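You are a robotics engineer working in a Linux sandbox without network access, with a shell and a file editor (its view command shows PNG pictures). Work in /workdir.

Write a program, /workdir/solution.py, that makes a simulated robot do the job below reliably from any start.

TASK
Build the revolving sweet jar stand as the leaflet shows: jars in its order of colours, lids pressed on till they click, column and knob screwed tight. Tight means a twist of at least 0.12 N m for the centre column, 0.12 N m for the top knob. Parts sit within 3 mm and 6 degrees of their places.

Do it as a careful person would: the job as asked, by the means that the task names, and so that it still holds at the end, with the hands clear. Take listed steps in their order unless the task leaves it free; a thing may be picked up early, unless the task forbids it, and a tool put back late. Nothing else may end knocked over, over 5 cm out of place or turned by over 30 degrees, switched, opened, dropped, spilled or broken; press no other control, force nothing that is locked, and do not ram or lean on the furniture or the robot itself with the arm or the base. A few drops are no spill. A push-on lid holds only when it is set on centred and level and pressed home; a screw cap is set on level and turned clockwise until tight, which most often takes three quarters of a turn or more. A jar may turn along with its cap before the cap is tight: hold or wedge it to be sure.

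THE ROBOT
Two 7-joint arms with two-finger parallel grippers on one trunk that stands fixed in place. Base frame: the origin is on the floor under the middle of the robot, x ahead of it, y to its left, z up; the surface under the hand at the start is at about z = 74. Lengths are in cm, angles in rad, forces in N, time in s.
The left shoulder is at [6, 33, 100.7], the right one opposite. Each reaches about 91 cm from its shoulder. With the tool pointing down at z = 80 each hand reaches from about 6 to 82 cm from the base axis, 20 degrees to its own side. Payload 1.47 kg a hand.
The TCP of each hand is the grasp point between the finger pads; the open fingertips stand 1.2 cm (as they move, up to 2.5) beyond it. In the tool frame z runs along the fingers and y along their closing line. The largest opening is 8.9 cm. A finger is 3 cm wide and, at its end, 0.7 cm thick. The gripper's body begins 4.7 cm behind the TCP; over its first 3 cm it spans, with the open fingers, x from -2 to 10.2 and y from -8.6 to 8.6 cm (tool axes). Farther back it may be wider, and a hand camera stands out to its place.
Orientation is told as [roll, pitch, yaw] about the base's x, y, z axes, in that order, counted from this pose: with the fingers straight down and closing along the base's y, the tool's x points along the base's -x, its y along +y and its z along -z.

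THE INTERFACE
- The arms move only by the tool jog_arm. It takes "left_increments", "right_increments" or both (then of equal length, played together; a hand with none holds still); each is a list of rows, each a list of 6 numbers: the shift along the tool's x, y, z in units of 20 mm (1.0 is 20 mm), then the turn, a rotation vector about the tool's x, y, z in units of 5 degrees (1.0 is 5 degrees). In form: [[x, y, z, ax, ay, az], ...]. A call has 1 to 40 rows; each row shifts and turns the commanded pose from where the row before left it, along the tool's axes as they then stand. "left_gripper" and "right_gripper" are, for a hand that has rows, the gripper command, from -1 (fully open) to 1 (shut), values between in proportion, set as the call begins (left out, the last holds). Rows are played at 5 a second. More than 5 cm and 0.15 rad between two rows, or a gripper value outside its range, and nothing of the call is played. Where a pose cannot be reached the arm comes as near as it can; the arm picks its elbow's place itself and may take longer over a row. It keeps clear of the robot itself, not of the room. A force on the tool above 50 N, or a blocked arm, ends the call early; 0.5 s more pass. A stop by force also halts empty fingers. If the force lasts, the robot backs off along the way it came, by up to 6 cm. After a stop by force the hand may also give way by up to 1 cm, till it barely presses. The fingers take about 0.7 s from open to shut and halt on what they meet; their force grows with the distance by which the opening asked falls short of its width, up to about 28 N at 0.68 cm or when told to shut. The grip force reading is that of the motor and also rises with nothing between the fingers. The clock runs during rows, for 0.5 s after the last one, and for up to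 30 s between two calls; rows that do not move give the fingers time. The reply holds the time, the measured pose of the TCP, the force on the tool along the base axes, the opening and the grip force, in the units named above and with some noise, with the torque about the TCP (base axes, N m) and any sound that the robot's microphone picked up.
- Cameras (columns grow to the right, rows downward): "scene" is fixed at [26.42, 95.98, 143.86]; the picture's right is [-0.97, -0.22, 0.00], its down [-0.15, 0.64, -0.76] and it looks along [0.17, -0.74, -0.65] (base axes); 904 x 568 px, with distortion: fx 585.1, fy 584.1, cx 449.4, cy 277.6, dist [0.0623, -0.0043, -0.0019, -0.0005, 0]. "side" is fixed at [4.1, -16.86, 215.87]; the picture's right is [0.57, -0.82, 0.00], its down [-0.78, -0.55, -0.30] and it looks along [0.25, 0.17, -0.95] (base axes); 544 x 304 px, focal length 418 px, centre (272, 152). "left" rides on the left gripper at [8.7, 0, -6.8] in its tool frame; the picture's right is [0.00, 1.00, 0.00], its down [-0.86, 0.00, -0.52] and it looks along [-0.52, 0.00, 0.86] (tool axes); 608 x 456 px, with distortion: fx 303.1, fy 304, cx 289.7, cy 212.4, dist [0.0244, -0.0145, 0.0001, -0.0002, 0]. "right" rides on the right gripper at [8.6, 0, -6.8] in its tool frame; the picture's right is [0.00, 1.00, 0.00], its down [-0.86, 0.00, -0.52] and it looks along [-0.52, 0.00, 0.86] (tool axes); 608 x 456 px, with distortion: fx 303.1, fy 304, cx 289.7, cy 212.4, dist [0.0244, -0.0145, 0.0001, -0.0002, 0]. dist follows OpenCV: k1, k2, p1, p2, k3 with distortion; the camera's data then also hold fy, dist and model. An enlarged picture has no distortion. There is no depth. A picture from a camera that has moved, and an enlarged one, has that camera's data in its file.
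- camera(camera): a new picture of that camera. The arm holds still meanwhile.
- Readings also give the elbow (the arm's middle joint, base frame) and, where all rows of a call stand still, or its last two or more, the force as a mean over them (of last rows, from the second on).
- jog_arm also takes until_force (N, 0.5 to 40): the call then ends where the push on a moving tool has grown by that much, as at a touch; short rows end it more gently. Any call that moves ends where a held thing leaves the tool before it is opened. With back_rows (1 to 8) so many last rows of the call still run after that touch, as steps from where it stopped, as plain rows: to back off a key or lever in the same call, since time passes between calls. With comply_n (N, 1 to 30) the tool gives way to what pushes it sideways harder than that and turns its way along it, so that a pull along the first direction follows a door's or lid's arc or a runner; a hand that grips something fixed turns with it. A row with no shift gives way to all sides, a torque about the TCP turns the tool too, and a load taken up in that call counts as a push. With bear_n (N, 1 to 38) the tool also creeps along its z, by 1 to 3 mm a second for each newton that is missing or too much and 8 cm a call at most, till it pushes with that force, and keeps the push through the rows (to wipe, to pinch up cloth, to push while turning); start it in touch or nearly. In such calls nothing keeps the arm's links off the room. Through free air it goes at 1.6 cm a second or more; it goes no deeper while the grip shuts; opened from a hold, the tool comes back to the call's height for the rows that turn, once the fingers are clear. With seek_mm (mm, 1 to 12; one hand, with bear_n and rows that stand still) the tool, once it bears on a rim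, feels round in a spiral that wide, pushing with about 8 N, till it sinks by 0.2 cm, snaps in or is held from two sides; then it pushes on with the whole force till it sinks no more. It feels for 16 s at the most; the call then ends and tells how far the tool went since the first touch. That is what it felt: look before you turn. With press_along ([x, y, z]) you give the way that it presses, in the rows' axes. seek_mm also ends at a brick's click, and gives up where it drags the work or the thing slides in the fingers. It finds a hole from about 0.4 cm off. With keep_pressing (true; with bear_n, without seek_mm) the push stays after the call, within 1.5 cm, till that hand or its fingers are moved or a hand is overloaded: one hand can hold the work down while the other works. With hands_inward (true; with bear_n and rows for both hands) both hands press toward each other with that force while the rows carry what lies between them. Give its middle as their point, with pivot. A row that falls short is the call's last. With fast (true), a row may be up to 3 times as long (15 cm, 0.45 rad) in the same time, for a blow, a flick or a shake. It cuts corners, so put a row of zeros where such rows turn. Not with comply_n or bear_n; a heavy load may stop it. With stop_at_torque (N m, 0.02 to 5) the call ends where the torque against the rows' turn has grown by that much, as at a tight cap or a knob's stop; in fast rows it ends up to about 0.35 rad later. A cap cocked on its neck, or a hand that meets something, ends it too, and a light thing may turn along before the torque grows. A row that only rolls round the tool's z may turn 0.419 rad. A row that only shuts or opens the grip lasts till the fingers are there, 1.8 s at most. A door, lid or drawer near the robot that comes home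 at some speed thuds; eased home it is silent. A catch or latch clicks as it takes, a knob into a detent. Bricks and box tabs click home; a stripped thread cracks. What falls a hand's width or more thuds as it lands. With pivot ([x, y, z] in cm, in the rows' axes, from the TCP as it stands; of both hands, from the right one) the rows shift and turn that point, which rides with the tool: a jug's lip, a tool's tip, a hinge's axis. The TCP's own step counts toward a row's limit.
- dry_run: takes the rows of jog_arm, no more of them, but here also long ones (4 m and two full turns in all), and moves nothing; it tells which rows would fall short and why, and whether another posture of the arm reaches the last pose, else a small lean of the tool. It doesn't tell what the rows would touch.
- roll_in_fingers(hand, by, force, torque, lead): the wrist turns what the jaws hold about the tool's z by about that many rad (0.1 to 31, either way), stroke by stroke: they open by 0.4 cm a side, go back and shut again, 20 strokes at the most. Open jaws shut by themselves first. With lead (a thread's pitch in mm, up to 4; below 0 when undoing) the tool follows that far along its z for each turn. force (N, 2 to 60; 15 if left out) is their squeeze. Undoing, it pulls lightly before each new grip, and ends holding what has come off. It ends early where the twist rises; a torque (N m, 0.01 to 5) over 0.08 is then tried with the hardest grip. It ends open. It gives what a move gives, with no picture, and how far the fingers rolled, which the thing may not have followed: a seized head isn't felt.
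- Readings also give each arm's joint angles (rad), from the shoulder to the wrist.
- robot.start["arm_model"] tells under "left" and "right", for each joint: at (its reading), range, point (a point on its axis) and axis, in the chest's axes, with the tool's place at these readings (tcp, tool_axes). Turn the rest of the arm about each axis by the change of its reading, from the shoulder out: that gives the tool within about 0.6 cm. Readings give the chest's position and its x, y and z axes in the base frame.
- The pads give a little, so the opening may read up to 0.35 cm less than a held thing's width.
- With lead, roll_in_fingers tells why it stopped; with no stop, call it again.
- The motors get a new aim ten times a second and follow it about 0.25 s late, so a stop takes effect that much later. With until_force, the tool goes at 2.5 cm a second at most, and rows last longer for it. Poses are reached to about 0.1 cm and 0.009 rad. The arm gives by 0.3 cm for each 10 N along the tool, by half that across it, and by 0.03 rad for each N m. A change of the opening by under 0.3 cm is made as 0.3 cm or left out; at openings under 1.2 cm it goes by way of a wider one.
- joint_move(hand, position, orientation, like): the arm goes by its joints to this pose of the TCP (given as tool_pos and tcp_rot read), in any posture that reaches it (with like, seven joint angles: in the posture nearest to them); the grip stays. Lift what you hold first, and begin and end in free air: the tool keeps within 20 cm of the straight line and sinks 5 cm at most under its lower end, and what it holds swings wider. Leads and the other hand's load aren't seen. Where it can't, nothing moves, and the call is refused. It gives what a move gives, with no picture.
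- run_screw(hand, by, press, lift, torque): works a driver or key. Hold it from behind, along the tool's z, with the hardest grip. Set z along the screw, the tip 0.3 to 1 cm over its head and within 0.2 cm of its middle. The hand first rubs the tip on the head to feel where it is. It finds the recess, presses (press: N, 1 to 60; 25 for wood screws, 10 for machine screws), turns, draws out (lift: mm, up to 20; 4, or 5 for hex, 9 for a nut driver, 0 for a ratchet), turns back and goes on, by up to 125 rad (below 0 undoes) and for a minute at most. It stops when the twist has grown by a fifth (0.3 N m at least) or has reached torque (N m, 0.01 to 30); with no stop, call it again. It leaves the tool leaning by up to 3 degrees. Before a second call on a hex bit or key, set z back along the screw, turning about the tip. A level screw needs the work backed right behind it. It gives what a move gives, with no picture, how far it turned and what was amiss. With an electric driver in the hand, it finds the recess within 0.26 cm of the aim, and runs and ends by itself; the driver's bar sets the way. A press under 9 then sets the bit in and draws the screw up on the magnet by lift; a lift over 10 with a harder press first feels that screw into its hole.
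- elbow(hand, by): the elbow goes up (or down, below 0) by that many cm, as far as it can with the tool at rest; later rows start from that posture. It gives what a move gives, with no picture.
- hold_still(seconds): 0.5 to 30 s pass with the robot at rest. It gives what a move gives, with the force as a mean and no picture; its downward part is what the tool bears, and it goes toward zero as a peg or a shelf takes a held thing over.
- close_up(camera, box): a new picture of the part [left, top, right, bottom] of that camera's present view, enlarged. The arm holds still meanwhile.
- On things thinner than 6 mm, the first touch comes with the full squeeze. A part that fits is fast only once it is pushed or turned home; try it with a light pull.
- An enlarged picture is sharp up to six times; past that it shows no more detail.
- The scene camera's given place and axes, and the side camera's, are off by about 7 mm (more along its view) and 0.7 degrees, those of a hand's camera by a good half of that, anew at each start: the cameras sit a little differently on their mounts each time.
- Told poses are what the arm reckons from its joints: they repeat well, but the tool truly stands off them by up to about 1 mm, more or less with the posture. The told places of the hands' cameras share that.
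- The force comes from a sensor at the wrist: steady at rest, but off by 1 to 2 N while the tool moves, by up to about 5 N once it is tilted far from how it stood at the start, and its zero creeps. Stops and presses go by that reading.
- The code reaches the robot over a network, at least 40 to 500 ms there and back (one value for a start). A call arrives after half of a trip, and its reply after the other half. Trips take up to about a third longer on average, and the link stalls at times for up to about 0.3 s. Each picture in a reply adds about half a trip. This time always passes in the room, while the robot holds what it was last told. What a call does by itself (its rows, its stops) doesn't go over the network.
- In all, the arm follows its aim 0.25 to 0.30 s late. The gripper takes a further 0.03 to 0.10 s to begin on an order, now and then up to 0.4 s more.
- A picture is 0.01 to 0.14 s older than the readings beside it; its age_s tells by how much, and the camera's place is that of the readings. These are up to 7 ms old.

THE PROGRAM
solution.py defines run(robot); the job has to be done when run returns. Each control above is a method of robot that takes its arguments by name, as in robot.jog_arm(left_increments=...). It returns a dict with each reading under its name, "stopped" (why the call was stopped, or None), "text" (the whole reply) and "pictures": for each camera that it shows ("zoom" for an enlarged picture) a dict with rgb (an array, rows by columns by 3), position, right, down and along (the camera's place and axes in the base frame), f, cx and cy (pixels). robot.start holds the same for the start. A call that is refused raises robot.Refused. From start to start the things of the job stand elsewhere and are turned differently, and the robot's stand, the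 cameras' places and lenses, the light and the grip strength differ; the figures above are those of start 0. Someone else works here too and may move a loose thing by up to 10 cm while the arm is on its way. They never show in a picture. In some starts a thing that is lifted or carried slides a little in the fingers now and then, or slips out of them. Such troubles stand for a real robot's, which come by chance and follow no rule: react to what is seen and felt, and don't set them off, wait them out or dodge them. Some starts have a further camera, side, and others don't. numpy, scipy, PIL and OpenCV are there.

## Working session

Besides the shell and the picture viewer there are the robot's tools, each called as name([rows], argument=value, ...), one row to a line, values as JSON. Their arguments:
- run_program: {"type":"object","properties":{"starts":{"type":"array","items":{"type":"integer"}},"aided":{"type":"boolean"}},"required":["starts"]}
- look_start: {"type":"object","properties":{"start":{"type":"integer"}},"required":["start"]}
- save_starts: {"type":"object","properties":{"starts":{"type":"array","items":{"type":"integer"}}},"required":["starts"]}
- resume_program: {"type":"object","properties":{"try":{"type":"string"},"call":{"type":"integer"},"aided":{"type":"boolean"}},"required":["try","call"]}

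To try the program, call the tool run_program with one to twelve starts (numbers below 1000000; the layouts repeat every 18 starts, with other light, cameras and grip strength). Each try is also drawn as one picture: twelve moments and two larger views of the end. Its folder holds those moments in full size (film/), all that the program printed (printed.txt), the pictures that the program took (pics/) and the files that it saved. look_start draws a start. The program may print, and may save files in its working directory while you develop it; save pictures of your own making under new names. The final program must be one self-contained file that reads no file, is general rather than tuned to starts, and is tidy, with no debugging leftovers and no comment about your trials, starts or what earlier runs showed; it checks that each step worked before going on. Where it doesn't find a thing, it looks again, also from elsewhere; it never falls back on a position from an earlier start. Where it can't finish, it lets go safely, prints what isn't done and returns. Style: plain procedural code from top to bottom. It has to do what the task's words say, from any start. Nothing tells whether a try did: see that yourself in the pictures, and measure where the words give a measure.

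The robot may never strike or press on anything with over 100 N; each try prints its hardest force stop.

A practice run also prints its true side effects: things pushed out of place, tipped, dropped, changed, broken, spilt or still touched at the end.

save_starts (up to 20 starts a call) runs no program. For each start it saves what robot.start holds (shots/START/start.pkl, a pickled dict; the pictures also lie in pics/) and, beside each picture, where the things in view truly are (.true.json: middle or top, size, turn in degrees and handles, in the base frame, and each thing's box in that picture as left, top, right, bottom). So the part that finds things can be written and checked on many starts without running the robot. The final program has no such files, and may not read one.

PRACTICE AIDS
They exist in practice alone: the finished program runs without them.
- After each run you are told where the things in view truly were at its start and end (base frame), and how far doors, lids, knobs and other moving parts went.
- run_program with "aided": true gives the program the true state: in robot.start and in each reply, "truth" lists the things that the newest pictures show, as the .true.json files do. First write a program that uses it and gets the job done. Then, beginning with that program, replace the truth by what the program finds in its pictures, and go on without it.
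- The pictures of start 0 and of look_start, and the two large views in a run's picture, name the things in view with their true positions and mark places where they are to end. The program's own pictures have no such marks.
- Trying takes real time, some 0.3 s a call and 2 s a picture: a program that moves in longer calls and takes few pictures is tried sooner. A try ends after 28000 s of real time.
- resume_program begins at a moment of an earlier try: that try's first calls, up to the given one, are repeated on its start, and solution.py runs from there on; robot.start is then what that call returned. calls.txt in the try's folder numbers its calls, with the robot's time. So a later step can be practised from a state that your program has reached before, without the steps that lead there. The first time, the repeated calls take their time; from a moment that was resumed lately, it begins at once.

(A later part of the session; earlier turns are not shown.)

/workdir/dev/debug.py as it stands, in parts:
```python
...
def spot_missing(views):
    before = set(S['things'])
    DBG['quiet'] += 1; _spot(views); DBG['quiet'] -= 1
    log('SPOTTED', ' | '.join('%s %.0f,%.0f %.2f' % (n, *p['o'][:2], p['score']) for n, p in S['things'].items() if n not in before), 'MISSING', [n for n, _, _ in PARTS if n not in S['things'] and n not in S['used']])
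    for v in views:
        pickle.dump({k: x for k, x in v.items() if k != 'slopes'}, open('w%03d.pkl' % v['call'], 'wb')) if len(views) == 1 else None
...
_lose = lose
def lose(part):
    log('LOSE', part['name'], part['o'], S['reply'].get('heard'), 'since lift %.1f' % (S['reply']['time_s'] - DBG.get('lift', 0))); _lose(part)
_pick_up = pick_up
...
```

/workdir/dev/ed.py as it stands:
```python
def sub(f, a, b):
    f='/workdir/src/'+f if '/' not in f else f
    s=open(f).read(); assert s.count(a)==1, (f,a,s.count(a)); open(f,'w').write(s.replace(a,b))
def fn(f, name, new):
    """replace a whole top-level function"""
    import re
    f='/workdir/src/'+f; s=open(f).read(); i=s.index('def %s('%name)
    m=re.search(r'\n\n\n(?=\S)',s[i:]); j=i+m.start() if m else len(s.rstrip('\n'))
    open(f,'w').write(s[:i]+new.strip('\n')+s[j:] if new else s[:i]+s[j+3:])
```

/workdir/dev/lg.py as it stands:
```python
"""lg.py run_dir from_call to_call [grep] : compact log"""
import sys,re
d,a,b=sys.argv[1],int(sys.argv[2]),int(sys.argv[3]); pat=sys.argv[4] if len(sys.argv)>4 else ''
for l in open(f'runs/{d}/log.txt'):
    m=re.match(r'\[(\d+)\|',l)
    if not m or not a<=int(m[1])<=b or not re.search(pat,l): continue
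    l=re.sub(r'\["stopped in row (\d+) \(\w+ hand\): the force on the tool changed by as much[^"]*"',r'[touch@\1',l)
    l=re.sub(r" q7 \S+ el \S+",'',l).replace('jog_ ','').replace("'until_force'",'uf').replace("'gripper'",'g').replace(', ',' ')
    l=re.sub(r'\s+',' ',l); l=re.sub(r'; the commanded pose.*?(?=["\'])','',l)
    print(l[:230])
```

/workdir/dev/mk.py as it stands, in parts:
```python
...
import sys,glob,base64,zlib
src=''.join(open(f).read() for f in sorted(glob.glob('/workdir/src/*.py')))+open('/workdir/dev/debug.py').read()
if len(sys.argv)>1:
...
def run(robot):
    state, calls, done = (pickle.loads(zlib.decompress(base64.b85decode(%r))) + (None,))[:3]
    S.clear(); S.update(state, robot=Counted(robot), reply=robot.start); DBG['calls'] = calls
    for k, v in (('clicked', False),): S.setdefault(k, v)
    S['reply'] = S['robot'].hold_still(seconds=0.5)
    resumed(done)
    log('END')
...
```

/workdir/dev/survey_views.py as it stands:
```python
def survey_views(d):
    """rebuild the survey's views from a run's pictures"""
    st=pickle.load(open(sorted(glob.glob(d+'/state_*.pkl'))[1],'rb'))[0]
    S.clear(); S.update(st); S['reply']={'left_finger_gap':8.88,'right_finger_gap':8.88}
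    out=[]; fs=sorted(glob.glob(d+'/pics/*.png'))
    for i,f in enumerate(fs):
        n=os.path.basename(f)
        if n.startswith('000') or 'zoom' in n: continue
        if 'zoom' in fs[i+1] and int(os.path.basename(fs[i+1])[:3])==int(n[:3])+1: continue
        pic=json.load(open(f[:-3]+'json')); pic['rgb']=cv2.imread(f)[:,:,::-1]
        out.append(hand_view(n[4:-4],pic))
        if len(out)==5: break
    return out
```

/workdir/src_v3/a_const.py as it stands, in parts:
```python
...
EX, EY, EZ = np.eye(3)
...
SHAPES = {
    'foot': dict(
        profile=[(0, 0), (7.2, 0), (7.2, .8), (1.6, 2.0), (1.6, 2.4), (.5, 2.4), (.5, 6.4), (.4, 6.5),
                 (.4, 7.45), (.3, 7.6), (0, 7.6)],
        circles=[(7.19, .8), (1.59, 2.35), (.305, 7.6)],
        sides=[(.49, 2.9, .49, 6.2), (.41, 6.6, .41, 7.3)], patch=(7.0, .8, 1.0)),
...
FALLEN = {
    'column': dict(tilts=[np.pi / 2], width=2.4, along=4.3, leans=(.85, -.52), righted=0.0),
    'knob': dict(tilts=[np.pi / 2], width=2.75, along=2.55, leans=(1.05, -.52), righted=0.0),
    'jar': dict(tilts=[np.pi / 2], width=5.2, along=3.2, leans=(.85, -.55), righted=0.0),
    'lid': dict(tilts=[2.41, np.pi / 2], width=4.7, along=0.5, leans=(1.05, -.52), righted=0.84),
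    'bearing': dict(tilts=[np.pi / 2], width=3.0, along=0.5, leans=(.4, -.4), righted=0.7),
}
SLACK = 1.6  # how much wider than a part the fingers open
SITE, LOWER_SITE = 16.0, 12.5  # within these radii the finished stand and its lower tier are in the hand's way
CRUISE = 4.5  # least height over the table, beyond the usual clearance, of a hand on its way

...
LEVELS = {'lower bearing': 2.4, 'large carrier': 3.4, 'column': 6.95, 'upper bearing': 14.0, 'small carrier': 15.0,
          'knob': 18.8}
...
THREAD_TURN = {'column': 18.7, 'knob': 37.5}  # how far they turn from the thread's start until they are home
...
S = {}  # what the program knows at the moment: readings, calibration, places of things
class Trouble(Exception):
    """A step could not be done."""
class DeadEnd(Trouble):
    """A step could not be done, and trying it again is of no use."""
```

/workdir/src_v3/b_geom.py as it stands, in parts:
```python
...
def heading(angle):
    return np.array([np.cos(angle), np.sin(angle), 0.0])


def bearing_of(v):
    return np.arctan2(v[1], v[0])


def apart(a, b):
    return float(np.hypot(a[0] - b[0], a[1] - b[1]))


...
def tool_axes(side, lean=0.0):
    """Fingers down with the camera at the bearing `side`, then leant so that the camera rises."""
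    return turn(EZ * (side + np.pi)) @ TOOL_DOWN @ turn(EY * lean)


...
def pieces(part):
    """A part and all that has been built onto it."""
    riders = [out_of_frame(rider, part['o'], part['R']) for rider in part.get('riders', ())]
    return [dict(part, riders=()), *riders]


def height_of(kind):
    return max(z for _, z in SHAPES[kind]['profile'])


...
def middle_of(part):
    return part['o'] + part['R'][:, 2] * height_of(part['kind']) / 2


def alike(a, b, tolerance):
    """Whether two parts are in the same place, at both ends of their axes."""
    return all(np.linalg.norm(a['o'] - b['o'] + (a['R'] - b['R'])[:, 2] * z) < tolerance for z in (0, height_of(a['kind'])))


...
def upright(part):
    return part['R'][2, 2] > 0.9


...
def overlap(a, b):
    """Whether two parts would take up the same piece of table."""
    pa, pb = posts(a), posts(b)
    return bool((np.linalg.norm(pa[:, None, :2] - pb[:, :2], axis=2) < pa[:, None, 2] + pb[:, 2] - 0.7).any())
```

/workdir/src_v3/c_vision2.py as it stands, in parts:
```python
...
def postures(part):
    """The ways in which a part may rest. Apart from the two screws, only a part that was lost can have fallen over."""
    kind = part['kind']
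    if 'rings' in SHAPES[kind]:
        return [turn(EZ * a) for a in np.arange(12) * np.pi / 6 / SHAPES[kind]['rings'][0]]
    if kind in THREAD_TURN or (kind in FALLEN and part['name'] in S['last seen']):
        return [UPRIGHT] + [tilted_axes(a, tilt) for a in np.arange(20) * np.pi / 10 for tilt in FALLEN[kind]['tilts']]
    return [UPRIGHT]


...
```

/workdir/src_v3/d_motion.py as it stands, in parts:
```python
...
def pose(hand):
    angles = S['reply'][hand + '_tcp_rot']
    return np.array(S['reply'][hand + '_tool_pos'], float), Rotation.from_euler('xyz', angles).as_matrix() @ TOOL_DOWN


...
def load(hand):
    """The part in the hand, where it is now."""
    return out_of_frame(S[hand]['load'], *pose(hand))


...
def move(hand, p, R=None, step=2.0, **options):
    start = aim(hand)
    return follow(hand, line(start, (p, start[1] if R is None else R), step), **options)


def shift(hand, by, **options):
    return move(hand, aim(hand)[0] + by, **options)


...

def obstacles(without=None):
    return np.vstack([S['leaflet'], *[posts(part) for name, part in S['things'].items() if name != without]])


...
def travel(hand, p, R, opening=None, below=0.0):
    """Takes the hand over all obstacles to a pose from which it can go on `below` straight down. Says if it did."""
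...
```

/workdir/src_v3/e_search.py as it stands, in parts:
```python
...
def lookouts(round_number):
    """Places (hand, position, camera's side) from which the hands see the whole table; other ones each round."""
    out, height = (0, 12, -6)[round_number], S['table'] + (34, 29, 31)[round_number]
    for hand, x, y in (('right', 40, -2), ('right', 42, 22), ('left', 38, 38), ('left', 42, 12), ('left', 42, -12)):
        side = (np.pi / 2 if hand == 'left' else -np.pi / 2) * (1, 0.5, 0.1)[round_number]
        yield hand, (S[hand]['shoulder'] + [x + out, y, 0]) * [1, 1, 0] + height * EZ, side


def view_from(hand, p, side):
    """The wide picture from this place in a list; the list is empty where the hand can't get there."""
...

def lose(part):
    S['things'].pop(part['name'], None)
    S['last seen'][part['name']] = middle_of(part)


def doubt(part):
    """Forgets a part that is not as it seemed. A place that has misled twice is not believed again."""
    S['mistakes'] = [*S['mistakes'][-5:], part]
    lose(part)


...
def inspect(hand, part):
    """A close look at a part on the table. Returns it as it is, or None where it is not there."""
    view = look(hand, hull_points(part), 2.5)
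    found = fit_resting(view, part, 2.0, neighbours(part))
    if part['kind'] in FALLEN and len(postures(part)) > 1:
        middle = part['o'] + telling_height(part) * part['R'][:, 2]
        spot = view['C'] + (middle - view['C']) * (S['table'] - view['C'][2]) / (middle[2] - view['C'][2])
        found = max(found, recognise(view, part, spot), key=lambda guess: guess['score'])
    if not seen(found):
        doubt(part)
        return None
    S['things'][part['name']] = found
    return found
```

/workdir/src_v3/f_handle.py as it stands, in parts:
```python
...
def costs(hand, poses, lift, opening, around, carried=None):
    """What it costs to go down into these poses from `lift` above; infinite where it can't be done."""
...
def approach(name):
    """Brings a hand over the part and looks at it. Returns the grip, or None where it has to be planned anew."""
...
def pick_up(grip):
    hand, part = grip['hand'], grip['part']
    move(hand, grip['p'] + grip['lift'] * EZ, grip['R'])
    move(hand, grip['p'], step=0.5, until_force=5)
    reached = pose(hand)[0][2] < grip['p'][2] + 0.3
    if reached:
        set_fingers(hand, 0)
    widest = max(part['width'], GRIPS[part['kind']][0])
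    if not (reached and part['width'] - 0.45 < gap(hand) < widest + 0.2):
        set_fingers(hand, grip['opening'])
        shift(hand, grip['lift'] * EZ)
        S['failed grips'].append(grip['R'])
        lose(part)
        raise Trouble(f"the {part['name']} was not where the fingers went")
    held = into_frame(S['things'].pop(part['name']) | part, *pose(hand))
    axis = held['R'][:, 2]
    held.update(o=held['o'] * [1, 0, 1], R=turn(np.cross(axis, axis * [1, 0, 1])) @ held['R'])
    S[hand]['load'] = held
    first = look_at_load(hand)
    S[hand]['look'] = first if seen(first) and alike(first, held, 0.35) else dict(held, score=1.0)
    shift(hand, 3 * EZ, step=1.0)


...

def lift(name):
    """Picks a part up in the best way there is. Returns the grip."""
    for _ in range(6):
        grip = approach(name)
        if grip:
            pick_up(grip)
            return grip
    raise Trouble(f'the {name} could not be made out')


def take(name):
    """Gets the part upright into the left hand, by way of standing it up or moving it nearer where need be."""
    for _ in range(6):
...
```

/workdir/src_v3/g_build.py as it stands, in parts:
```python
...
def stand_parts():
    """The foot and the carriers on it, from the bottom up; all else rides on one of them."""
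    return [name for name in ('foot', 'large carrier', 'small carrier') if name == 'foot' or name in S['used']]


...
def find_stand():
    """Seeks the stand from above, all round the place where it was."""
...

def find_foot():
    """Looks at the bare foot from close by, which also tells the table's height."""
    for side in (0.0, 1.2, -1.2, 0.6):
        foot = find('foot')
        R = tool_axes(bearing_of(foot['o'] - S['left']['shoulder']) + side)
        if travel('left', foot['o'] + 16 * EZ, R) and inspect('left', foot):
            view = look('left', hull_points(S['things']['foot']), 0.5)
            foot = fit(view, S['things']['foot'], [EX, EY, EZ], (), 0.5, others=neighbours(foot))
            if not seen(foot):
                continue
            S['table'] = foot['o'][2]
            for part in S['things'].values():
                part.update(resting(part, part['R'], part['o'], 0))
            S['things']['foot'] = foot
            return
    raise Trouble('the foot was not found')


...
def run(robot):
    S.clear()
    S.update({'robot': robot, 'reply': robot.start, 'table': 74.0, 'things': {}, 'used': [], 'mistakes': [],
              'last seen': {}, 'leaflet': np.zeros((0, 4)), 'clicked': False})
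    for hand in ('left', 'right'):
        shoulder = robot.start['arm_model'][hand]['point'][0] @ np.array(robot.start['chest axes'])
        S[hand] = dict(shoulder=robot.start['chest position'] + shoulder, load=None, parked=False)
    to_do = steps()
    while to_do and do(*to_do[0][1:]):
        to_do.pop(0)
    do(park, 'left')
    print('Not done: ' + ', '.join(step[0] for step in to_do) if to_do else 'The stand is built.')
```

View /tmp/a.png

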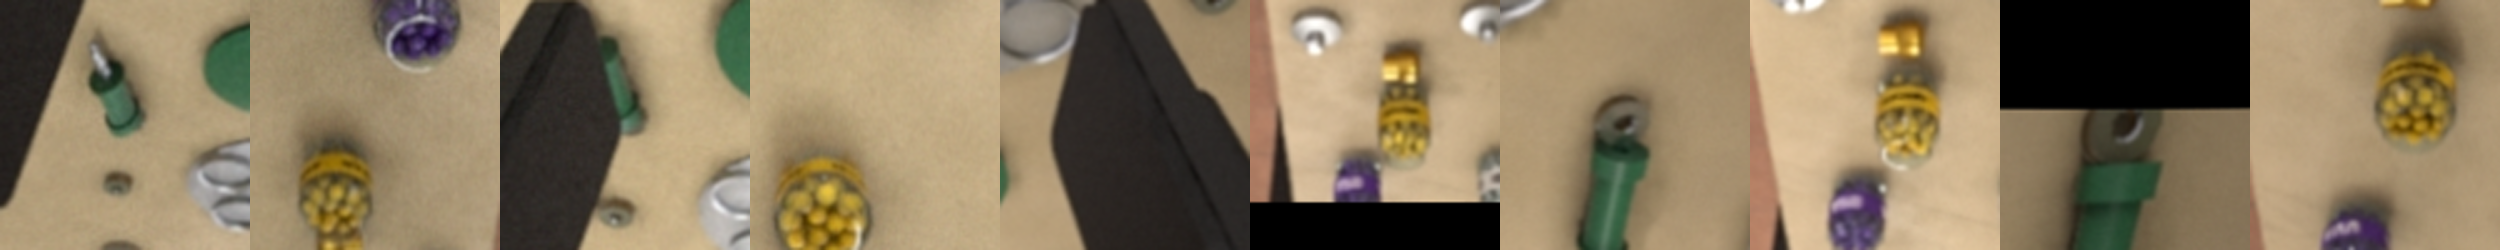

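```bash
cd /workdir && python3 - <<'E'
exec(open('dev/ed.py').read())
sub('a_const.py',"""    'bearing': dict(tilts=[np.pi / 2], width=3.0, along=0.5, leans=(.4, -.4), righted=0.7),
""","")
sub('a_const.py',"""    'lid': dict(tilts=[2.41, np.pi / 2],""","""    'lid': dict(tilts=[2.41],""")
fn('b_geom.py','posts','''
def posts(part, within=False):
    """Upright cylinders (x, y, radius, top) that enclose a part, or that stay `within` the ends of a lying one."""
    if part.get('riders'):
        return np.vstack([posts(piece) for piece in pieces(part)])
    profile = np.array(SHAPES[part['kind']]['profile'], float)
    if upright(part):
        profile = np.array([v for v in profile if not ((profile >= v).all(1) & (profile > v).any(1)).any()])
    else:
        steps = [np.linspace(a, b, 2 + int(abs(b[1] - a[1]))) for a, b in zip(profile[1:], profile[2:-1])]
        profile = np.vstack(steps)
        if within:
            profile[:, 1] = np.clip(profile[:, 1], profile[:, 0], height_of(part['kind']) - profile[:, 0])
    middles = part['o'] + np.outer(profile[:, 1], part['R'][:, 2])
    rim = profile[:, 0] * np.hypot(*part['R'][:2, 2])
    return np.column_stack([middles[:, :2], profile[:, 0], middles[:, 2] + rim])
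''')
sub('b_geom.py',"pa, pb = posts(a), posts(b)","pa, pb = posts(a, True), posts(b, True)")
sub('d_motion.py','''def obstacles(without=None):
    return np.vstack([S['leaflet'], *[posts(part) for name, part in S['things'].items() if name != without]])''',
'''def obstacles(*without):
    return np.vstack([S['leaflet'], *[posts(part) for name, part in S['things'].items() if name not in without]])''')
fn('e_search.py','find','''
def seek(name):
    """Looks for a lost part near where it was, then all over the table. Says if its place is known."""
    places = []
    if name in S['last seen']:
        spot = S['last seen'][name]
        hand = 'left' if spot[1] > -8 else 'right'
        for side in bearing_of(spot - S[hand]['shoulder']) + np.array([1.5, -1.5]):
            places.append((hand, (spot + 4 * heading(side)) * [1, 1, 0] + (S['table'] + 27) * EZ, side))
    for place in places + [lookout for n in range(3) for lookout in lookouts(n)]:
        if name in S['things']:
            break
        spot_missing(view_from(*place))
    return name in S['things']


def find(name):
    """The part as last seen, or as found anew."""
    S.pop('lost at', None) if False else None
    if seek(name) or (uncover(name) and seek(name)):
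        return S['things'][name]
    raise DeadEnd(f'the {name} was not found')
'''.replace("    S.pop('lost at', None) if False else None\n",""))
sub('e_search.py','''def lose(part):
    S['things'].pop(part['name'], None)
    S['last seen'][part['name']] = middle_of(part)
''','''def lose(part, trusted=True):
    S['things'].pop(part['name'], None)
    if trusted or part['name'] not in S['last seen']:
        S['last seen'][part['name']] = middle_of(part)
''')
sub('e_search.py','''    S['mistakes'] = [*S['mistakes'][-5:], part]
    lose(part)
''','''    S['mistakes'] = [*S['mistakes'][-9:], part]
    lose(part, part.get('certain', False))
''')
sub('e_search.py','''    S['things'][part['name']] = found
    return found''','''    found['certain'] = alike(found, part, 1.2)
    S['things'][part['name']] = found
    return found''')
fn('f_handle.py','lift','''
def lift(name):
    """Picks a part up in the best way there is. Returns the grip."""
    for _ in range(5):
        grip = approach(name)
        if grip:
            pick_up(grip)
            return grip
    if name in S['things']:
        doubt(S['things'][name])
    raise Trouble(f'the {name} could not be made out')
''')
sub('g_build.py','''def find_foot():''','''def uncover(name):
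    """Slides the stand a little aside, once, in case a part lost near it is under the rim. Says if it did."""
    axis, spot = S['things']['foot']['o'], S['last seen'].get(name)
    if S['slid'] or 'large carrier' not in S['used'] or spot is None or apart(spot, axis) > 25:
        return False
    loose = obstacles(*stand_parts())
    for side in bearing_of(spot - axis) + np.array([0, .4, -.4, .8, -.8]):
        out, R = heading(side), tool_axes(side, -0.35)
        p = axis + 12.0 * out + (LEVELS['large carrier'] + 1.1) * EZ
        if (np.linalg.norm(loose[:, :2] - (axis - SLIDE * out)[:2], axis=1) - loose[:, 2]).min(initial=99) < 9.9:
            continue
        for hand in ('left', 'right'):
            if np.isfinite(costs(hand, [(p, R)], 6, 6.6, obstacles())[0]) and travel(hand, p + 6 * EZ, R, 6.6, 6):
                if not move(hand, p, step=0.5, until_force=5) and shift(hand, -3 * out, step=0.2, until_force=2):
                    shift(hand, -SLIDE * out, step=0.3, until_force=25)
                    S['slid'], S['mistakes'] = True, []
                move(hand, p * [1, 1, 0] + pose(hand)[0] * EZ)
                shift(hand, 6 * EZ)
                if S['slid']:
                    find_stand()
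                    return True
    return False


def find_foot():''')
sub('g_build.py',""", 'clicked': False})""",""", 'clicked': False, 'slid': False})""")
sub('a_const.py',"CRUISE = 4.5","SLIDE = 4.2  # how far the stand is slid aside to free a part that has got under it\nCRUISE = 4.5")
sub('dev/mk.py',"(('clicked', False),)","(('clicked', False), ('slid', False))") if False else None
s=open('dev/mk.py').read().replace("(('clicked', False),)","(('clicked', False), ('slid', False))"); open('dev/mk.py','w').write(s)
s=open('dev/debug.py').read().replace("def lose(part):","def lose(part, *a):").replace("; _lose(part)","; _lose(part, *a)"); open('dev/debug.py','w').write(s)
E
sed -n '/^def lose/,/^def seek/p' src/e_search.py; python3 - <<'E'
exec(open('/workdir/dev/lib.py').read()); exec(open('/workdir/dev/survey_views.py').read())
V=survey_views('runs/025_start17'); S.update(table=74.0,things={},leaflet=np.zeros((0,4)))
spot_missing(V); print([(n,p['o'][:2].round(0).tolist(),round(p['score'],2)) for n,p in S['things'].items() if 'bear' in n or 'col' in n], len(S['things']))
E
grep -n "343 \|344 " runs/025_start11/calls.txt | head -3; python3 dev/mk.py runs/025_start11/state_0343.pkl
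```

```text
def lose(part, trusted=True):
    S['things'].pop(part['name'], None)
    if trusted or part['name'] not in S['last seen']:
        S['last seen'][part['name']] = middle_of(part)


def doubt(part):
    """Forgets a part that is not as it seemed. A place that has misled twice is not believed again."""
    S['mistakes'] = [*S['mistakes'][-9:], part]
    lose(part, part.get('certain', False))


def seek(name):
[('column', [70.0, 30.0], 0.75), ('bearing 1', [73.0, 44.0], 0.88), ('bearing 2', [70.0, 31.0], 0.61)] 21
343:343 706.5 s jog_arm
344:344 707.0 s dry_run
```

```bash
cd /workdir && python3 - <<'E'
exec(open('dev/ed.py').read())
fn('e_search.py','lose','''
def lose(part):
    S['things'].pop(part['name'], None)
    S['last seen'].setdefault(part['name'], middle_of(part))
''')
sub('e_search.py',"    lose(part, part.get('certain', False))\n","    lose(part)\n")
sub('e_search.py',"    found['certain'] = alike(found, part, 1.2)\n","")
sub('f_handle.py',"""    S[hand]['load'] = held
""","""    S[hand]['load'] = held
    S['last seen'].pop(part['name'], None)
""")
sub('c_vision2.py',"""    if kind in THREAD_TURN or (kind in FALLEN and part['name'] in S['last seen']):""",
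"""    if kind in THREAD_TURN or not upright(part) or (kind in FALLEN and part['name'] in S['last seen']):""")
sub('g_build.py',"""    axis, spot = S['things']['foot']['o'], S['last seen'].get(name)
    if S['slid'] or 'large carrier' not in S['used'] or spot is None or apart(spot, axis) > 25:
        return False
    loose = obstacles(*stand_parts())
""","""    if S['slid'] or 'large carrier' not in S['used'] or name not in S['last seen']:
        return False
    axis, spot, loose = S['things']['foot']['o'], S['last seen'][name], obstacles(*stand_parts())
    if apart(spot, axis) > 25:
        return False
""")
E
python3 dev/mk.py runs/025_start11/state_0343.pkl; grep -c dry_run runs/025_start11/calls.txt; python3 dev/lg.py 025_start11 341 346 | cut -c1-120; sed -n 340,347p runs/025_start11/calls.txt
```

```text
91
[341|703s] l 12 {uf: 3} [55.91 5.86 88.32] [0.0 0.002 2.445] F [-0.1 0.2 1.3] gap 0.0 [touch@8] 
[342|705s] l 8 {'bear_n': 20} [56.18 5.67 87.93] [-0.007 0.015 2.445] F [-1.9 0.9 19.6] gap 0.0 ['heard: snap'] 
[343|706s] l 2 [55.91 5.89 90.45] [0.0 0.005 2.445] F [0.1 -0.1 0.0] gap 0.0 
[343|706s] STEP add_bearing ('upper bearing',) real 1200s cpu 55s 
[345|714s] l 29 {g: -0.04} [70.28 62.89 82.8] [-0.002 -0.005 3.134] F [0.1 -0.1 0.0] gap 4.59 
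[346|714s] fit f073_c346_bearing o [70.3 62.69 74.04] d [ 0.09 -0.22 0. ] axis [0. 0. 1.] yaw 0.0 score 0.87 ERR [ 0.1 -
[346|714s] GRIP bearing 2 left [0. 0. 0.] True 0.0 cost 1.33 
340 700.5 s jog_arm
341 702.9 s jog_arm
342 705.3 s jog_arm
343 706.5 s jog_arm
344 707.0 s dry_run
345 713.6 s jog_arm
346 713.8 s close_up
347 715.2 s jog_arm
```

resume_program(try="025_start11", call=343, aided=true)

```text
start 11: the program ran to its end; ended at 1849 s after 400 calls; force stops 0; side effects: cj tier2 is still touched; picture: runs/026_start11/film.png
truly, at the start (base frame, cm): jar stand foot middle [53.1, 11.4, 77.8], turned -83.0 degrees; thrust bearing middle [70.2, 62.7, 74.5], turned -161.0 degrees; large jar carrier middle [55.7, 41.7, 75.5], turned -94.0 degrees; red sweet jar middle [48.2, 69.4, 77.1], turned 76.0 degrees; yellow sweet jar middle [40.1, -27.6, 77.1], turned 27.0 degrees; green sweet jar middle [39.9, 51.7, 77.1], turned -171.0 degrees; purple sweet jar middle [76.7, -33.0, 77.1], turned 7.0 degrees; thrust bearing middle [74.6, -9.6, 74.5], turned 3.0 degrees; small jar carrier middle [58.3, -8.5, 75.5], turned -90.0 degrees; orange sweet jar middle [41.1, 37.9, 77.1], turned -83.0 degrees; blue sweet jar middle [44.3, -4.2, 77.1], turned -19.0 degrees; white sweet jar middle [62.4, -36.7, 77.1], turned -29.0 degrees; centre column middle [78.6, 40.0, 75.6], turned 157.0 degrees; top knob middle [70.5, 5.0, 75.3], turned -154.0 degrees; jar lid middle [56.7, 56.1, 75.3], turned -101.0 degrees; jar lid middle [40.4, 27.6, 75.3], turned 178.0 degrees
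truly, at the end (base frame, cm): jar stand foot middle [53.1, 11.4, 77.8], turned -84.0 degrees; thrust bearing middle [104.8, 38.8, 74.5], turned -104.0 degrees; large jar carrier middle [53.0, 11.4, 78.9], turned -106.0 degrees; red sweet jar middle [58.3, 14.5, 80.9], turned 72.0 degrees; yellow sweet jar middle [50.0, 16.8, 80.9], turned 78.0 degrees; green sweet jar middle [47.6, 8.4, 80.9], turned 11.0 degrees; purple sweet jar middle [56.1, 6.0, 80.9], turned -94.0 degrees; thrust bearing middle [53.0, 11.3, 76.9], turned -142.0 degrees; small jar carrier middle [61.9, 19.6, 97.0], turned 25.0 degrees; orange sweet jar middle [41.1, 37.9, 77.1], turned -83.0 degrees; blue sweet jar middle [44.3, -4.2, 77.1], turned -19.0 degrees; white sweet jar middle [62.4, -36.7, 77.1], turned -29.0 degrees; centre column middle [53.1, 11.4, 86.9], turned -81.0 degrees; top knob middle [70.5, 5.0, 75.3], turned -154.0 degrees; jar lid middle [56.7, 56.1, 75.3], turned -101.0 degrees; jar lid middle [47.6, 8.4, 84.5], turned -61.0 degrees
Trouble: the bearing 2 slipped out of the fingers
Trouble: the small carrier slipped out of the fingers
Trouble: the small carrier does not go into its place
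Trouble: the small carrier does not go into its place
Trouble: the small carrier does not go into its place
Trouble: the small carrier does not go into its place
Trouble: the small carrier does not go into its place
left: ['the small carrier', 'the knob', 'the orange jar', 'the blue jar', 'the white jar', 'setting on the lid of the orange jar', 'pressing the lid of the orange jar', 'setting on the lid of the blue jar', 'pressing the lid of the blue jar', 'setting on the lid of the white jar', 'pressing the lid of the white jar']
```

```bash
cd /workdir && python3 dev/lg.py 026_start11 343 520 'STEP|TROUBLE|LOSE|GRIP|SPOT|fit|touch|left the' | cut -c1-165 | head -48; python3 - <<'E'
import pickle,cv2,numpy as np,glob
ims=[]
for f in sorted(glob.glob('runs/026_start11/w*.pkl'))[:2]:
    v=pickle.load(open(f,'rb'))
    im=v['rgb'][:,:,::-1].copy(); cv2.putText(im,f[-8:]+' '+v.get('name',''),(5,25),0,.8,(0,0,255),2)
    ims.append(im)
cv2.imwrite('/tmp/a.png',cv2.resize(np.hstack(ims),None,fx=.9,fy=.9,interpolation=cv2.INTER_AREA))
E
```

```text
[344|708s] STEP add_bearing ('upper bearing',) real 869s cpu 1s 
[347|715s] fit f001_c347_bearing o [70.28 62.69 74.04] d [ 0.07 -0.22 0. ] axis [0. 0. 1.] yaw 0.0 score 0.90 ERR [ 0.08 -0.01 0.04] tilt 0 yaw -161.0 
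[347|715s] GRIP bearing 2 left [0. 0. 0.] True 0.0 cost 1.33 
[351|720s] fit f002_c351_bearing o [70.07 62.64 73.81] d [-0.21 0. -0.22] axis [ 0.03 -0. 1. ] yaw 0.0 score 0.70 ERR [-0.12 -0.07 -0.19] tilt 0 yaw -159.0 
[354|728s] l 32 [63.6 24.54 84.88] [0.0 -0.003 3.14] F [0.2 -0.2 0.2] gap 0.0 ['stopped in row 19 (left hand): the held thing left the tool'] 
[354|728s] LOSE bearing 2 [63.64 24.54 82.31] None since lift 4.9 
[354|728s] TROUBLE Trouble('the bearing 2 slipped out of the fingers') 
[357|733s] SPOTTED bearing 2 65,29 0.81 MISSING [] 
[360|738s] fit f003_c360_bearing o [64.58 29.14 74.04] d [ 0.03 -0.15 0. ] axis [0. 0. 1.] yaw 0.0 score 0.97 ERR [ 0.08 -0.06 0.04] tilt 180 yaw -155.0 
[360|738s] GRIP bearing 2 left [0. 0. 0.] True 0.0 cost 0.47 
[364|744s] fit f004_c364_bearing o [64.39 29.2 73.83] d [-0.19 0.02 -0.2 ] axis [0.02 0. 1. ] yaw -0.0 score 0.72 ERR [-0.2 -0.09 -0.17] tilt 180 yaw -158.0 
[368|750s] fit f005_c368_bearing o [53. 11.27 95.66] d [-0.15 -0.01 -0.13] axis [0.02 0. 1. ] yaw -0.0 score 0.65 ERR [-0.09 -0.03 -0.14] tilt 180 yaw -158.0 
[369|750s] fit f006_c369_foot o [53.11 11.33 74.04] d [0.02 0.05 0. ] axis [0. 0. 1.] yaw 0.0 score 0.86 ERR [ 0.01 -0.07 0.04] tilt 0 yaw -83.0 
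[374|761s] fit f007_c374_foot o [53.11 11.35 74.04] d [-0. 0.01 0. ] axis [0. 0. 1.] yaw 0.0 score 0.80 ERR [ 0.01 -0.05 0.04] tilt 0 yaw -83.0 
[374|761s] STEP add_carrier ('small carrier',) real 957s cpu 3s 
[377|766s] fit f008_c377_smallcarrier o [58.34 -8.56 74.04] d [0.05 0.1 0. ] axis [0. 0. 1.] yaw 62.5 score 0.66 ERR [ 0.04 -0.06 0.04] tilt 0 yaw -90.0 
[377|766s] GRIP small carrier left [0. 0. 0.] True 0.0 cost 0.76 
[381|772s] fit f009_c381_smallcarrier o [58.24 -8.51 74.06] d [-0.09 -0. 0.02] axis [ 0.02 -0. 1. ] yaw 62.5 score 0.51 ERR [ 0.07 -0.02 0.06] tilt 0 yaw -90.0 
[382|774s] l 3 [58.33 -8.54 81.07] [-0.002 0.002 3.14] F [0.3 0.0 0.1] gap 0.0 ['stopped in row 3 (left hand): the held thing left the tool'] 
[382|774s] LOSE small carrier [58.41 -8.53 77.07] None since lift 29.2 
[382|774s] TROUBLE Trouble('the small carrier slipped out of the fingers') 
[387|789s] SPOTTED small carrier 58,-8 0.76 MISSING [] 
[392|805s] fit f010_c392_smallcarrier o [58.33 -8.48 74.04] d [ 0.12 -0.13 0. ] axis [0. 0. 1.] yaw 60.1 score 0.91 ERR [ 0.03 -0.08 0.04] tilt 0 yaw -90.0 
[392|805s] GRIP small carrier left [0. 0. 0.] True 0.0 cost 0.72 
[396|812s] fit f011_c396_smallcarrier o [58.29 -8.48 74.01] d [-0.04 0.01 -0.03] axis [0.01 0. 1. ] yaw 60.1 score 0.74 ERR [ 0. -0.08 0.01] tilt 0 yaw -90.0 
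[400|819s] fit f012_c400_smallcarrier o [53.02 11.31 95.72] d [-0.07 0.01 -0. ] axis [ 0.01 -0. 1. ] yaw 60.1 score 0.78 ERR [ 0.04 -0.09 0.02] tilt 0 yaw -90.0 
[411|852s] l 6 {'bear_n': 8 'seek_mm': 4} [53.08 11.3 93.37] [0.003 0.016 3.133] F [3.0 -1.4 7.0] gap 2.61 ['the left tool went since the first touch: [-0.06 0.01 -0
[424|880s] fit f013_c424_largecarrier o [43.17 3.72 77.44] d [ 0.05 -1.62 0. ] axis [-0.01 0.01 1. ] yaw 27.9 score 0.10 ERR? 
[424|880s] fit f014_c424_largecarrier o [44.52 7.92 77.44] d [ 1.41 -1.41 0. ] axis [-0.01 0.01 1. ] yaw 27.9 score 0.09 ERR? 
[424|880s] fit f015_c424_largecarrier o [45.05 13.97 77.44] d [1.93 0.63 0. ] axis [-0.01 0.01 1. ] yaw 27.9 score 0.25 ERR? 
[424|880s] fit f016_c424_largecarrier o [44.4 19.4 77.44] d [1.29 2.06 0. ] axis [-0.01 0.01 1. ] yaw 27.9 score 0.09 ERR? 
[424|880s] fit f017_c424_largecarrier o [50.87 1.89 77.44] d [3.76 0.56 0. ] axis [-0.01 0.01 1. ] yaw 27.9 score 0.18 ERR? 
[424|880s] fit f018_c424_largecarrier o [47.27 7.22 77.44] d [0.15 1.89 0. ] axis [-0.01 0.01 1. ] yaw 27.9 score 0.12 ERR? 
[424|880s] fit f019_c424_largecarrier o [47.2 7.18 77.44] d [ 0.08 -2.16 0. ] axis [-0.01 0.01 1. ] yaw 27.9 score 0.12 ERR? 
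[424|880s] fit f020_c424_largecarrier o [45.05 13.97 77.44] d [-2.07 0.63 0. ] axis [-0.01 0.01 1. ] yaw 27.9 score 0.25 ERR? 
[424|880s] fit f021_c424_largecarrier o [49.31 17.15 77.44] d [ 2.19 -0.19 0. ] axis [-0.01 0.01 1. ] yaw 27.9 score 0.17 ERR? 
[424|880s] fit f022_c424_largecarrier o [47.55 22.34 77.44] d [0.43 1.01 0. ] axis [-0.01 0.01 1. ] yaw 27.9 score 0.19 ERR? 
[424|880s] fit f023_c424_largecarrier o [50.81 3.28 77.44] d [-0.31 1.94 0. ] axis [-0.01 0.01 1. ] yaw 27.9 score 0.27 ERR? 
[424|880s] fit f024_c424_largecarrier o [50.8 3.26 77.44] d [-0.31 -2.08 0. ] axis [-0.01 0.01 1. ] yaw 27.9 score 0.28 ERR? 
[424|880s] fit f025_c424_largecarrier o [53.23 11.49 77.44] d [2.11 2.15 0. ] axis [-0.01 0.01 1. ] yaw 27.9 score 0.56 ERR [0.22 0.1 0.04] tilt 0 yaw -106.0 
[424|880s] fit f026_c424_largecarrier o [53.27 11.56 77.44] d [ 2.15 -1.77 0. ] axis [-0.01 0.01 1. ] yaw 27.9 score 0.57 ERR [0.25 0.17 0.04] tilt 0 yaw -106.0 
[424|880s] fit f027_c424_largecarrier o [49.31 17.15 77.44] d [-1.81 -0.19 0. ] axis [-0.01 0.01 1. ] yaw 27.9 score 0.17 ERR? 
[424|880s] fit f028_c424_largecarrier o [52.65 20.19 77.44] d [ 1.53 -1.15 0. ] axis [-0.01 0.01 1. ] yaw 27.9 score 0.11 ERR? 
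[424|880s] fit f029_c424_largecarrier o [52.13 1.39 77.44] d [-2.99 0.05 0. ] axis [-0.01 0.01 1. ] yaw 27.9 score 0.12 ERR? 
[424|880s] fit f030_c424_largecarrier o [55.16 6.51 77.44] d [0.05 1.17 0. ] axis [-0.01 0.01 1. ] yaw 27.9 score 0.14 ERR [ 2.15 -4.88 0.04] tilt 0 yaw -106.0 
[424|880s] fit f031_c424_largecarrier o [53.27 11.56 77.44] d [-1.84 2.23 0. ] axis [-0.01 0.01 1. ] yaw 27.9 score 0.58 ERR [0.26 0.17 0.04] tilt 0 yaw -106.0 
[424|880s] fit f032_c424_largecarrier o [53.27 11.57 77.44] d [-1.85 -1.77 0. ] axis [-0.01 0.01 1. ] yaw 27.9 score 0.57 ERR [0.26 0.18 0.04] tilt 0 yaw -106.0 
[424|880s] fit f033_c424_largecarrier o [55.74 19.91 77.44] d [0.63 2.58 0. ] axis [-0.01 0.01 1. ] yaw 27.9 score 0.53 ERR? Traceback (most recent call last):
  File "/workdir/dev/lg.py", line 10, in <module>
    print(l[:230])
    ~~~~~^^^^^^^^^
BrokenPipeError: [Errno 32] Broken pipe
```

View /tmp/a.png

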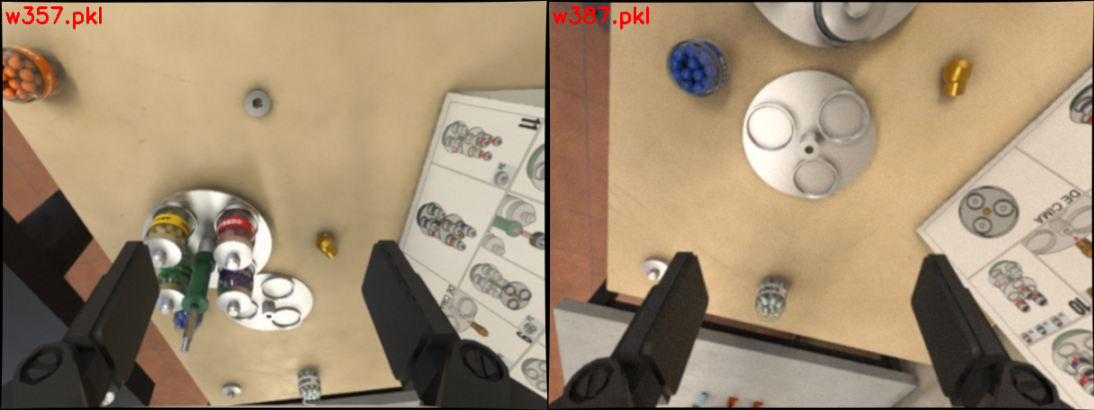

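```bash
cd /workdir && python3 dev/lg.py 026_start11 369 422 | grep -v "fit f0\(08\|09\|10\|11\)\|SPOT\|GRIP" | awk -F'[][|]' '$2<375 || $2>398' | cut -c1-210; grep -n "bearing" runs/026_start11/log.txt | tail -3 | cut -c1-100; ls runs/026_start11/f00[567]*jpg runs/026_start11/f012*jpg; python3 - <<'E'
import cv2,glob,numpy as np
ims=[cv2.resize(cv2.imread(glob.glob(f'/workdir/runs/026_start11/f{n:03d}*.jpg')[0]),(480,360)) for n in (6,7,12)]
cv2.imwrite('/tmp/a.png',np.hstack(ims))
E
```

```text
[369|750s] fit f006_c369_foot o [53.11 11.33 74.04] d [0.02 0.05 0. ] axis [0. 0. 1.] yaw 0.0 score 0.86 ERR [ 0.01 -0.07 0.04] tilt 0 yaw -83.0 
[370|752s] l 1 [53.12 11.36 98.45] [-0.005 -0.006 3.141] F [0.1 0.0 -0.5] gap 2.77 
[371|758s] l 29 {uf: 4} [53.06 11.36 90.65] [-0.004 -0.006 3.141] F [0.3 -0.3 0.3] gap 2.77 [touch@26] 
[372|759s] l 1 {g: -0.07} [53.06 11.36 90.64] [-0.004 -0.006 3.141] F [0.2 -0.1 0.1] gap 4.75 
[373|761s] l 5 [53.06 11.42 99.62] [-0.004 -0.006 3.141] F [0.2 0.1 -0.2] gap 4.75 
[374|761s] fit f007_c374_foot o [53.11 11.35 74.04] d [-0. 0.01 0. ] axis [0. 0. 1.] yaw 0.0 score 0.80 ERR [ 0.01 -0.05 0.04] tilt 0 yaw -83.0 
[374|761s] STEP add_carrier ('small carrier',) real 957s cpu 3s 
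[399|819s] l 19 [53.11 11.3 99.49] [0.0 -0.004 3.14] F [0.2 0.1 -2.4] gap 2.61 
[400|819s] fit f012_c400_smallcarrier o [53.02 11.31 95.72] d [-0.07 0.01 -0. ] axis [ 0.01 -0. 1. ] yaw 60.1 score 0.78 ERR [ 0.04 -0.09 0.02] tilt 0 yaw -90.0 
[400|819s] LOAD small carrier slid(tool) [-0.02 -0.01 -0.03] rot [ 0. -0.01 0. ] before ERR [ 0.09 -0.1 0.03] tilt 0 yaw -90.0 after ERR [ 0.08 -0.09 0.05] tilt 0 yaw -90.0 
[401|820s] l 1 [53.11 11.28 99.48] [0.002 0.011 3.14] F [-0.1 0.1 -2.4] gap 2.61 
[402|825s] l 27 {uf: 4} [53.14 11.33 93.39] [0.002 0.009 3.14] F [0.2 0.1 -2.2] gap 2.61 [touch@21] 
[403|827s] l 6 {'bear_n': 8 'comply_n': 1.5} [53.15 11.32 93.38] [0.002 0.009 3.14] F [0.6 0.9 4.5] gap 2.61 
[404|828s] l 1 [53.13 11.32 93.38] [0.0 0.012 3.14] F [1.0 0.3 3.7] gap 2.61 
[405|829s] l 1 [53.13 11.32 93.38] [0.0 0.012 3.14] F [1.1 0.4 3.7] gap 2.61 
[406|830s] l 8 {uf: 4} [53.13 11.31 93.38] [0.0 0.011 3.14] F [0.9 -0.2 -2.3] gap 2.61 [touch@3] 
[407|832s] l 6 {'bear_n': 8 'comply_n': 1.5} [53.14 11.31 93.38] [0.0 0.007 3.14] F [0.6 0.7 5.0] gap 2.61 
[408|833s] l 1 [53.13 11.31 93.38] [0.0 0.011 3.14] F [1.1 0.5 3.9] gap 2.61 
[409|834s] l 1 [53.13 11.31 93.38] [0.0 0.011 3.14] F [1.3 0.4 4.0] gap 2.61 
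[410|835s] l 8 {uf: 4} [53.14 11.31 93.38] [0.0 0.007 3.14] F [0.9 0.0 -1.7] gap 2.61 [touch@3] 
[411|852s] l 6 {'bear_n': 8 'seek_mm': 4} [53.08 11.3 93.37] [0.003 0.016 3.133] F [3.0 -1.4 7.0] gap 2.61 ['the left tool went since the first touch: [-0.06 0.01 -0.02]'] 
[412|853s] l 1 [53.08 11.31 93.37] [0.005 0.016 3.131] F [3.9 -2.0 5.6] gap 2.61 
[413|854s] l 1 [53.08 11.31 93.37] [0.005 0.016 3.131] F [3.9 -1.9 5.7] gap 2.61 
[414|856s] l 8 {uf: 4} [53.09 11.3 93.36] [0.005 0.016 3.131] F [1.7 -0.5 -2.1] gap 2.61 [touch@3] 
[415|858s] l 6 {'bear_n': 8 'comply_n': 1.5} [53.13 11.28 93.35] [0.002 0.011 3.131] F [-1.3 0.1 5.6] gap 2.61 
[416|858s] l 1 [53.11 11.28 93.35] [0.004 0.012 3.131] F [-0.5 -0.2 4.4] gap 2.61 
[417|859s] l 1 [53.11 11.28 93.35] [0.004 0.012 3.131] F [-0.5 -0.3 4.5] gap 2.61 
[418|861s] l 8 {uf: 4} [53.12 11.28 93.35] [0.002 0.011 3.131] F [0.5 -0.2 -1.8] gap 2.61 [touch@3] 
[419|866s] l 21 {uf: 10} [52.99 11.33 99.47] [-0.003 0.007 3.131] F [0.3 0.2 -2.9] gap 2.61 
[421|872s] l 25 [37.57 50.23 109.94] [0.002 -0.002 -2.136] F [0.2 0.1 -2.6] gap 2.61 
21:[364|744s] fit f004_c364_bearing o [64.39 29.2  73.83] d [-0.19  0.02 -0.2 ] axis [0.02 0.   1.  
24:[368|750s] fit f005_c368_bearing o [53.   11.27 95.66] d [-0.15 -0.01 -0.13] axis [0.02 0.   1.  
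25:[368|750s] LOAD bearing 2 slid(tool) [ 0.03  0.04 -0.07] rot [ 0.    0.01 -0.  ] before ERR [ 0.0
runs/026_start11/f005_c368_bearing.jpg
runs/026_start11/f006_c369_foot.jpg
runs/026_start11/f007_c374_foot.jpg
runs/026_start11/f012_c400_smallcarrier.jpg
```

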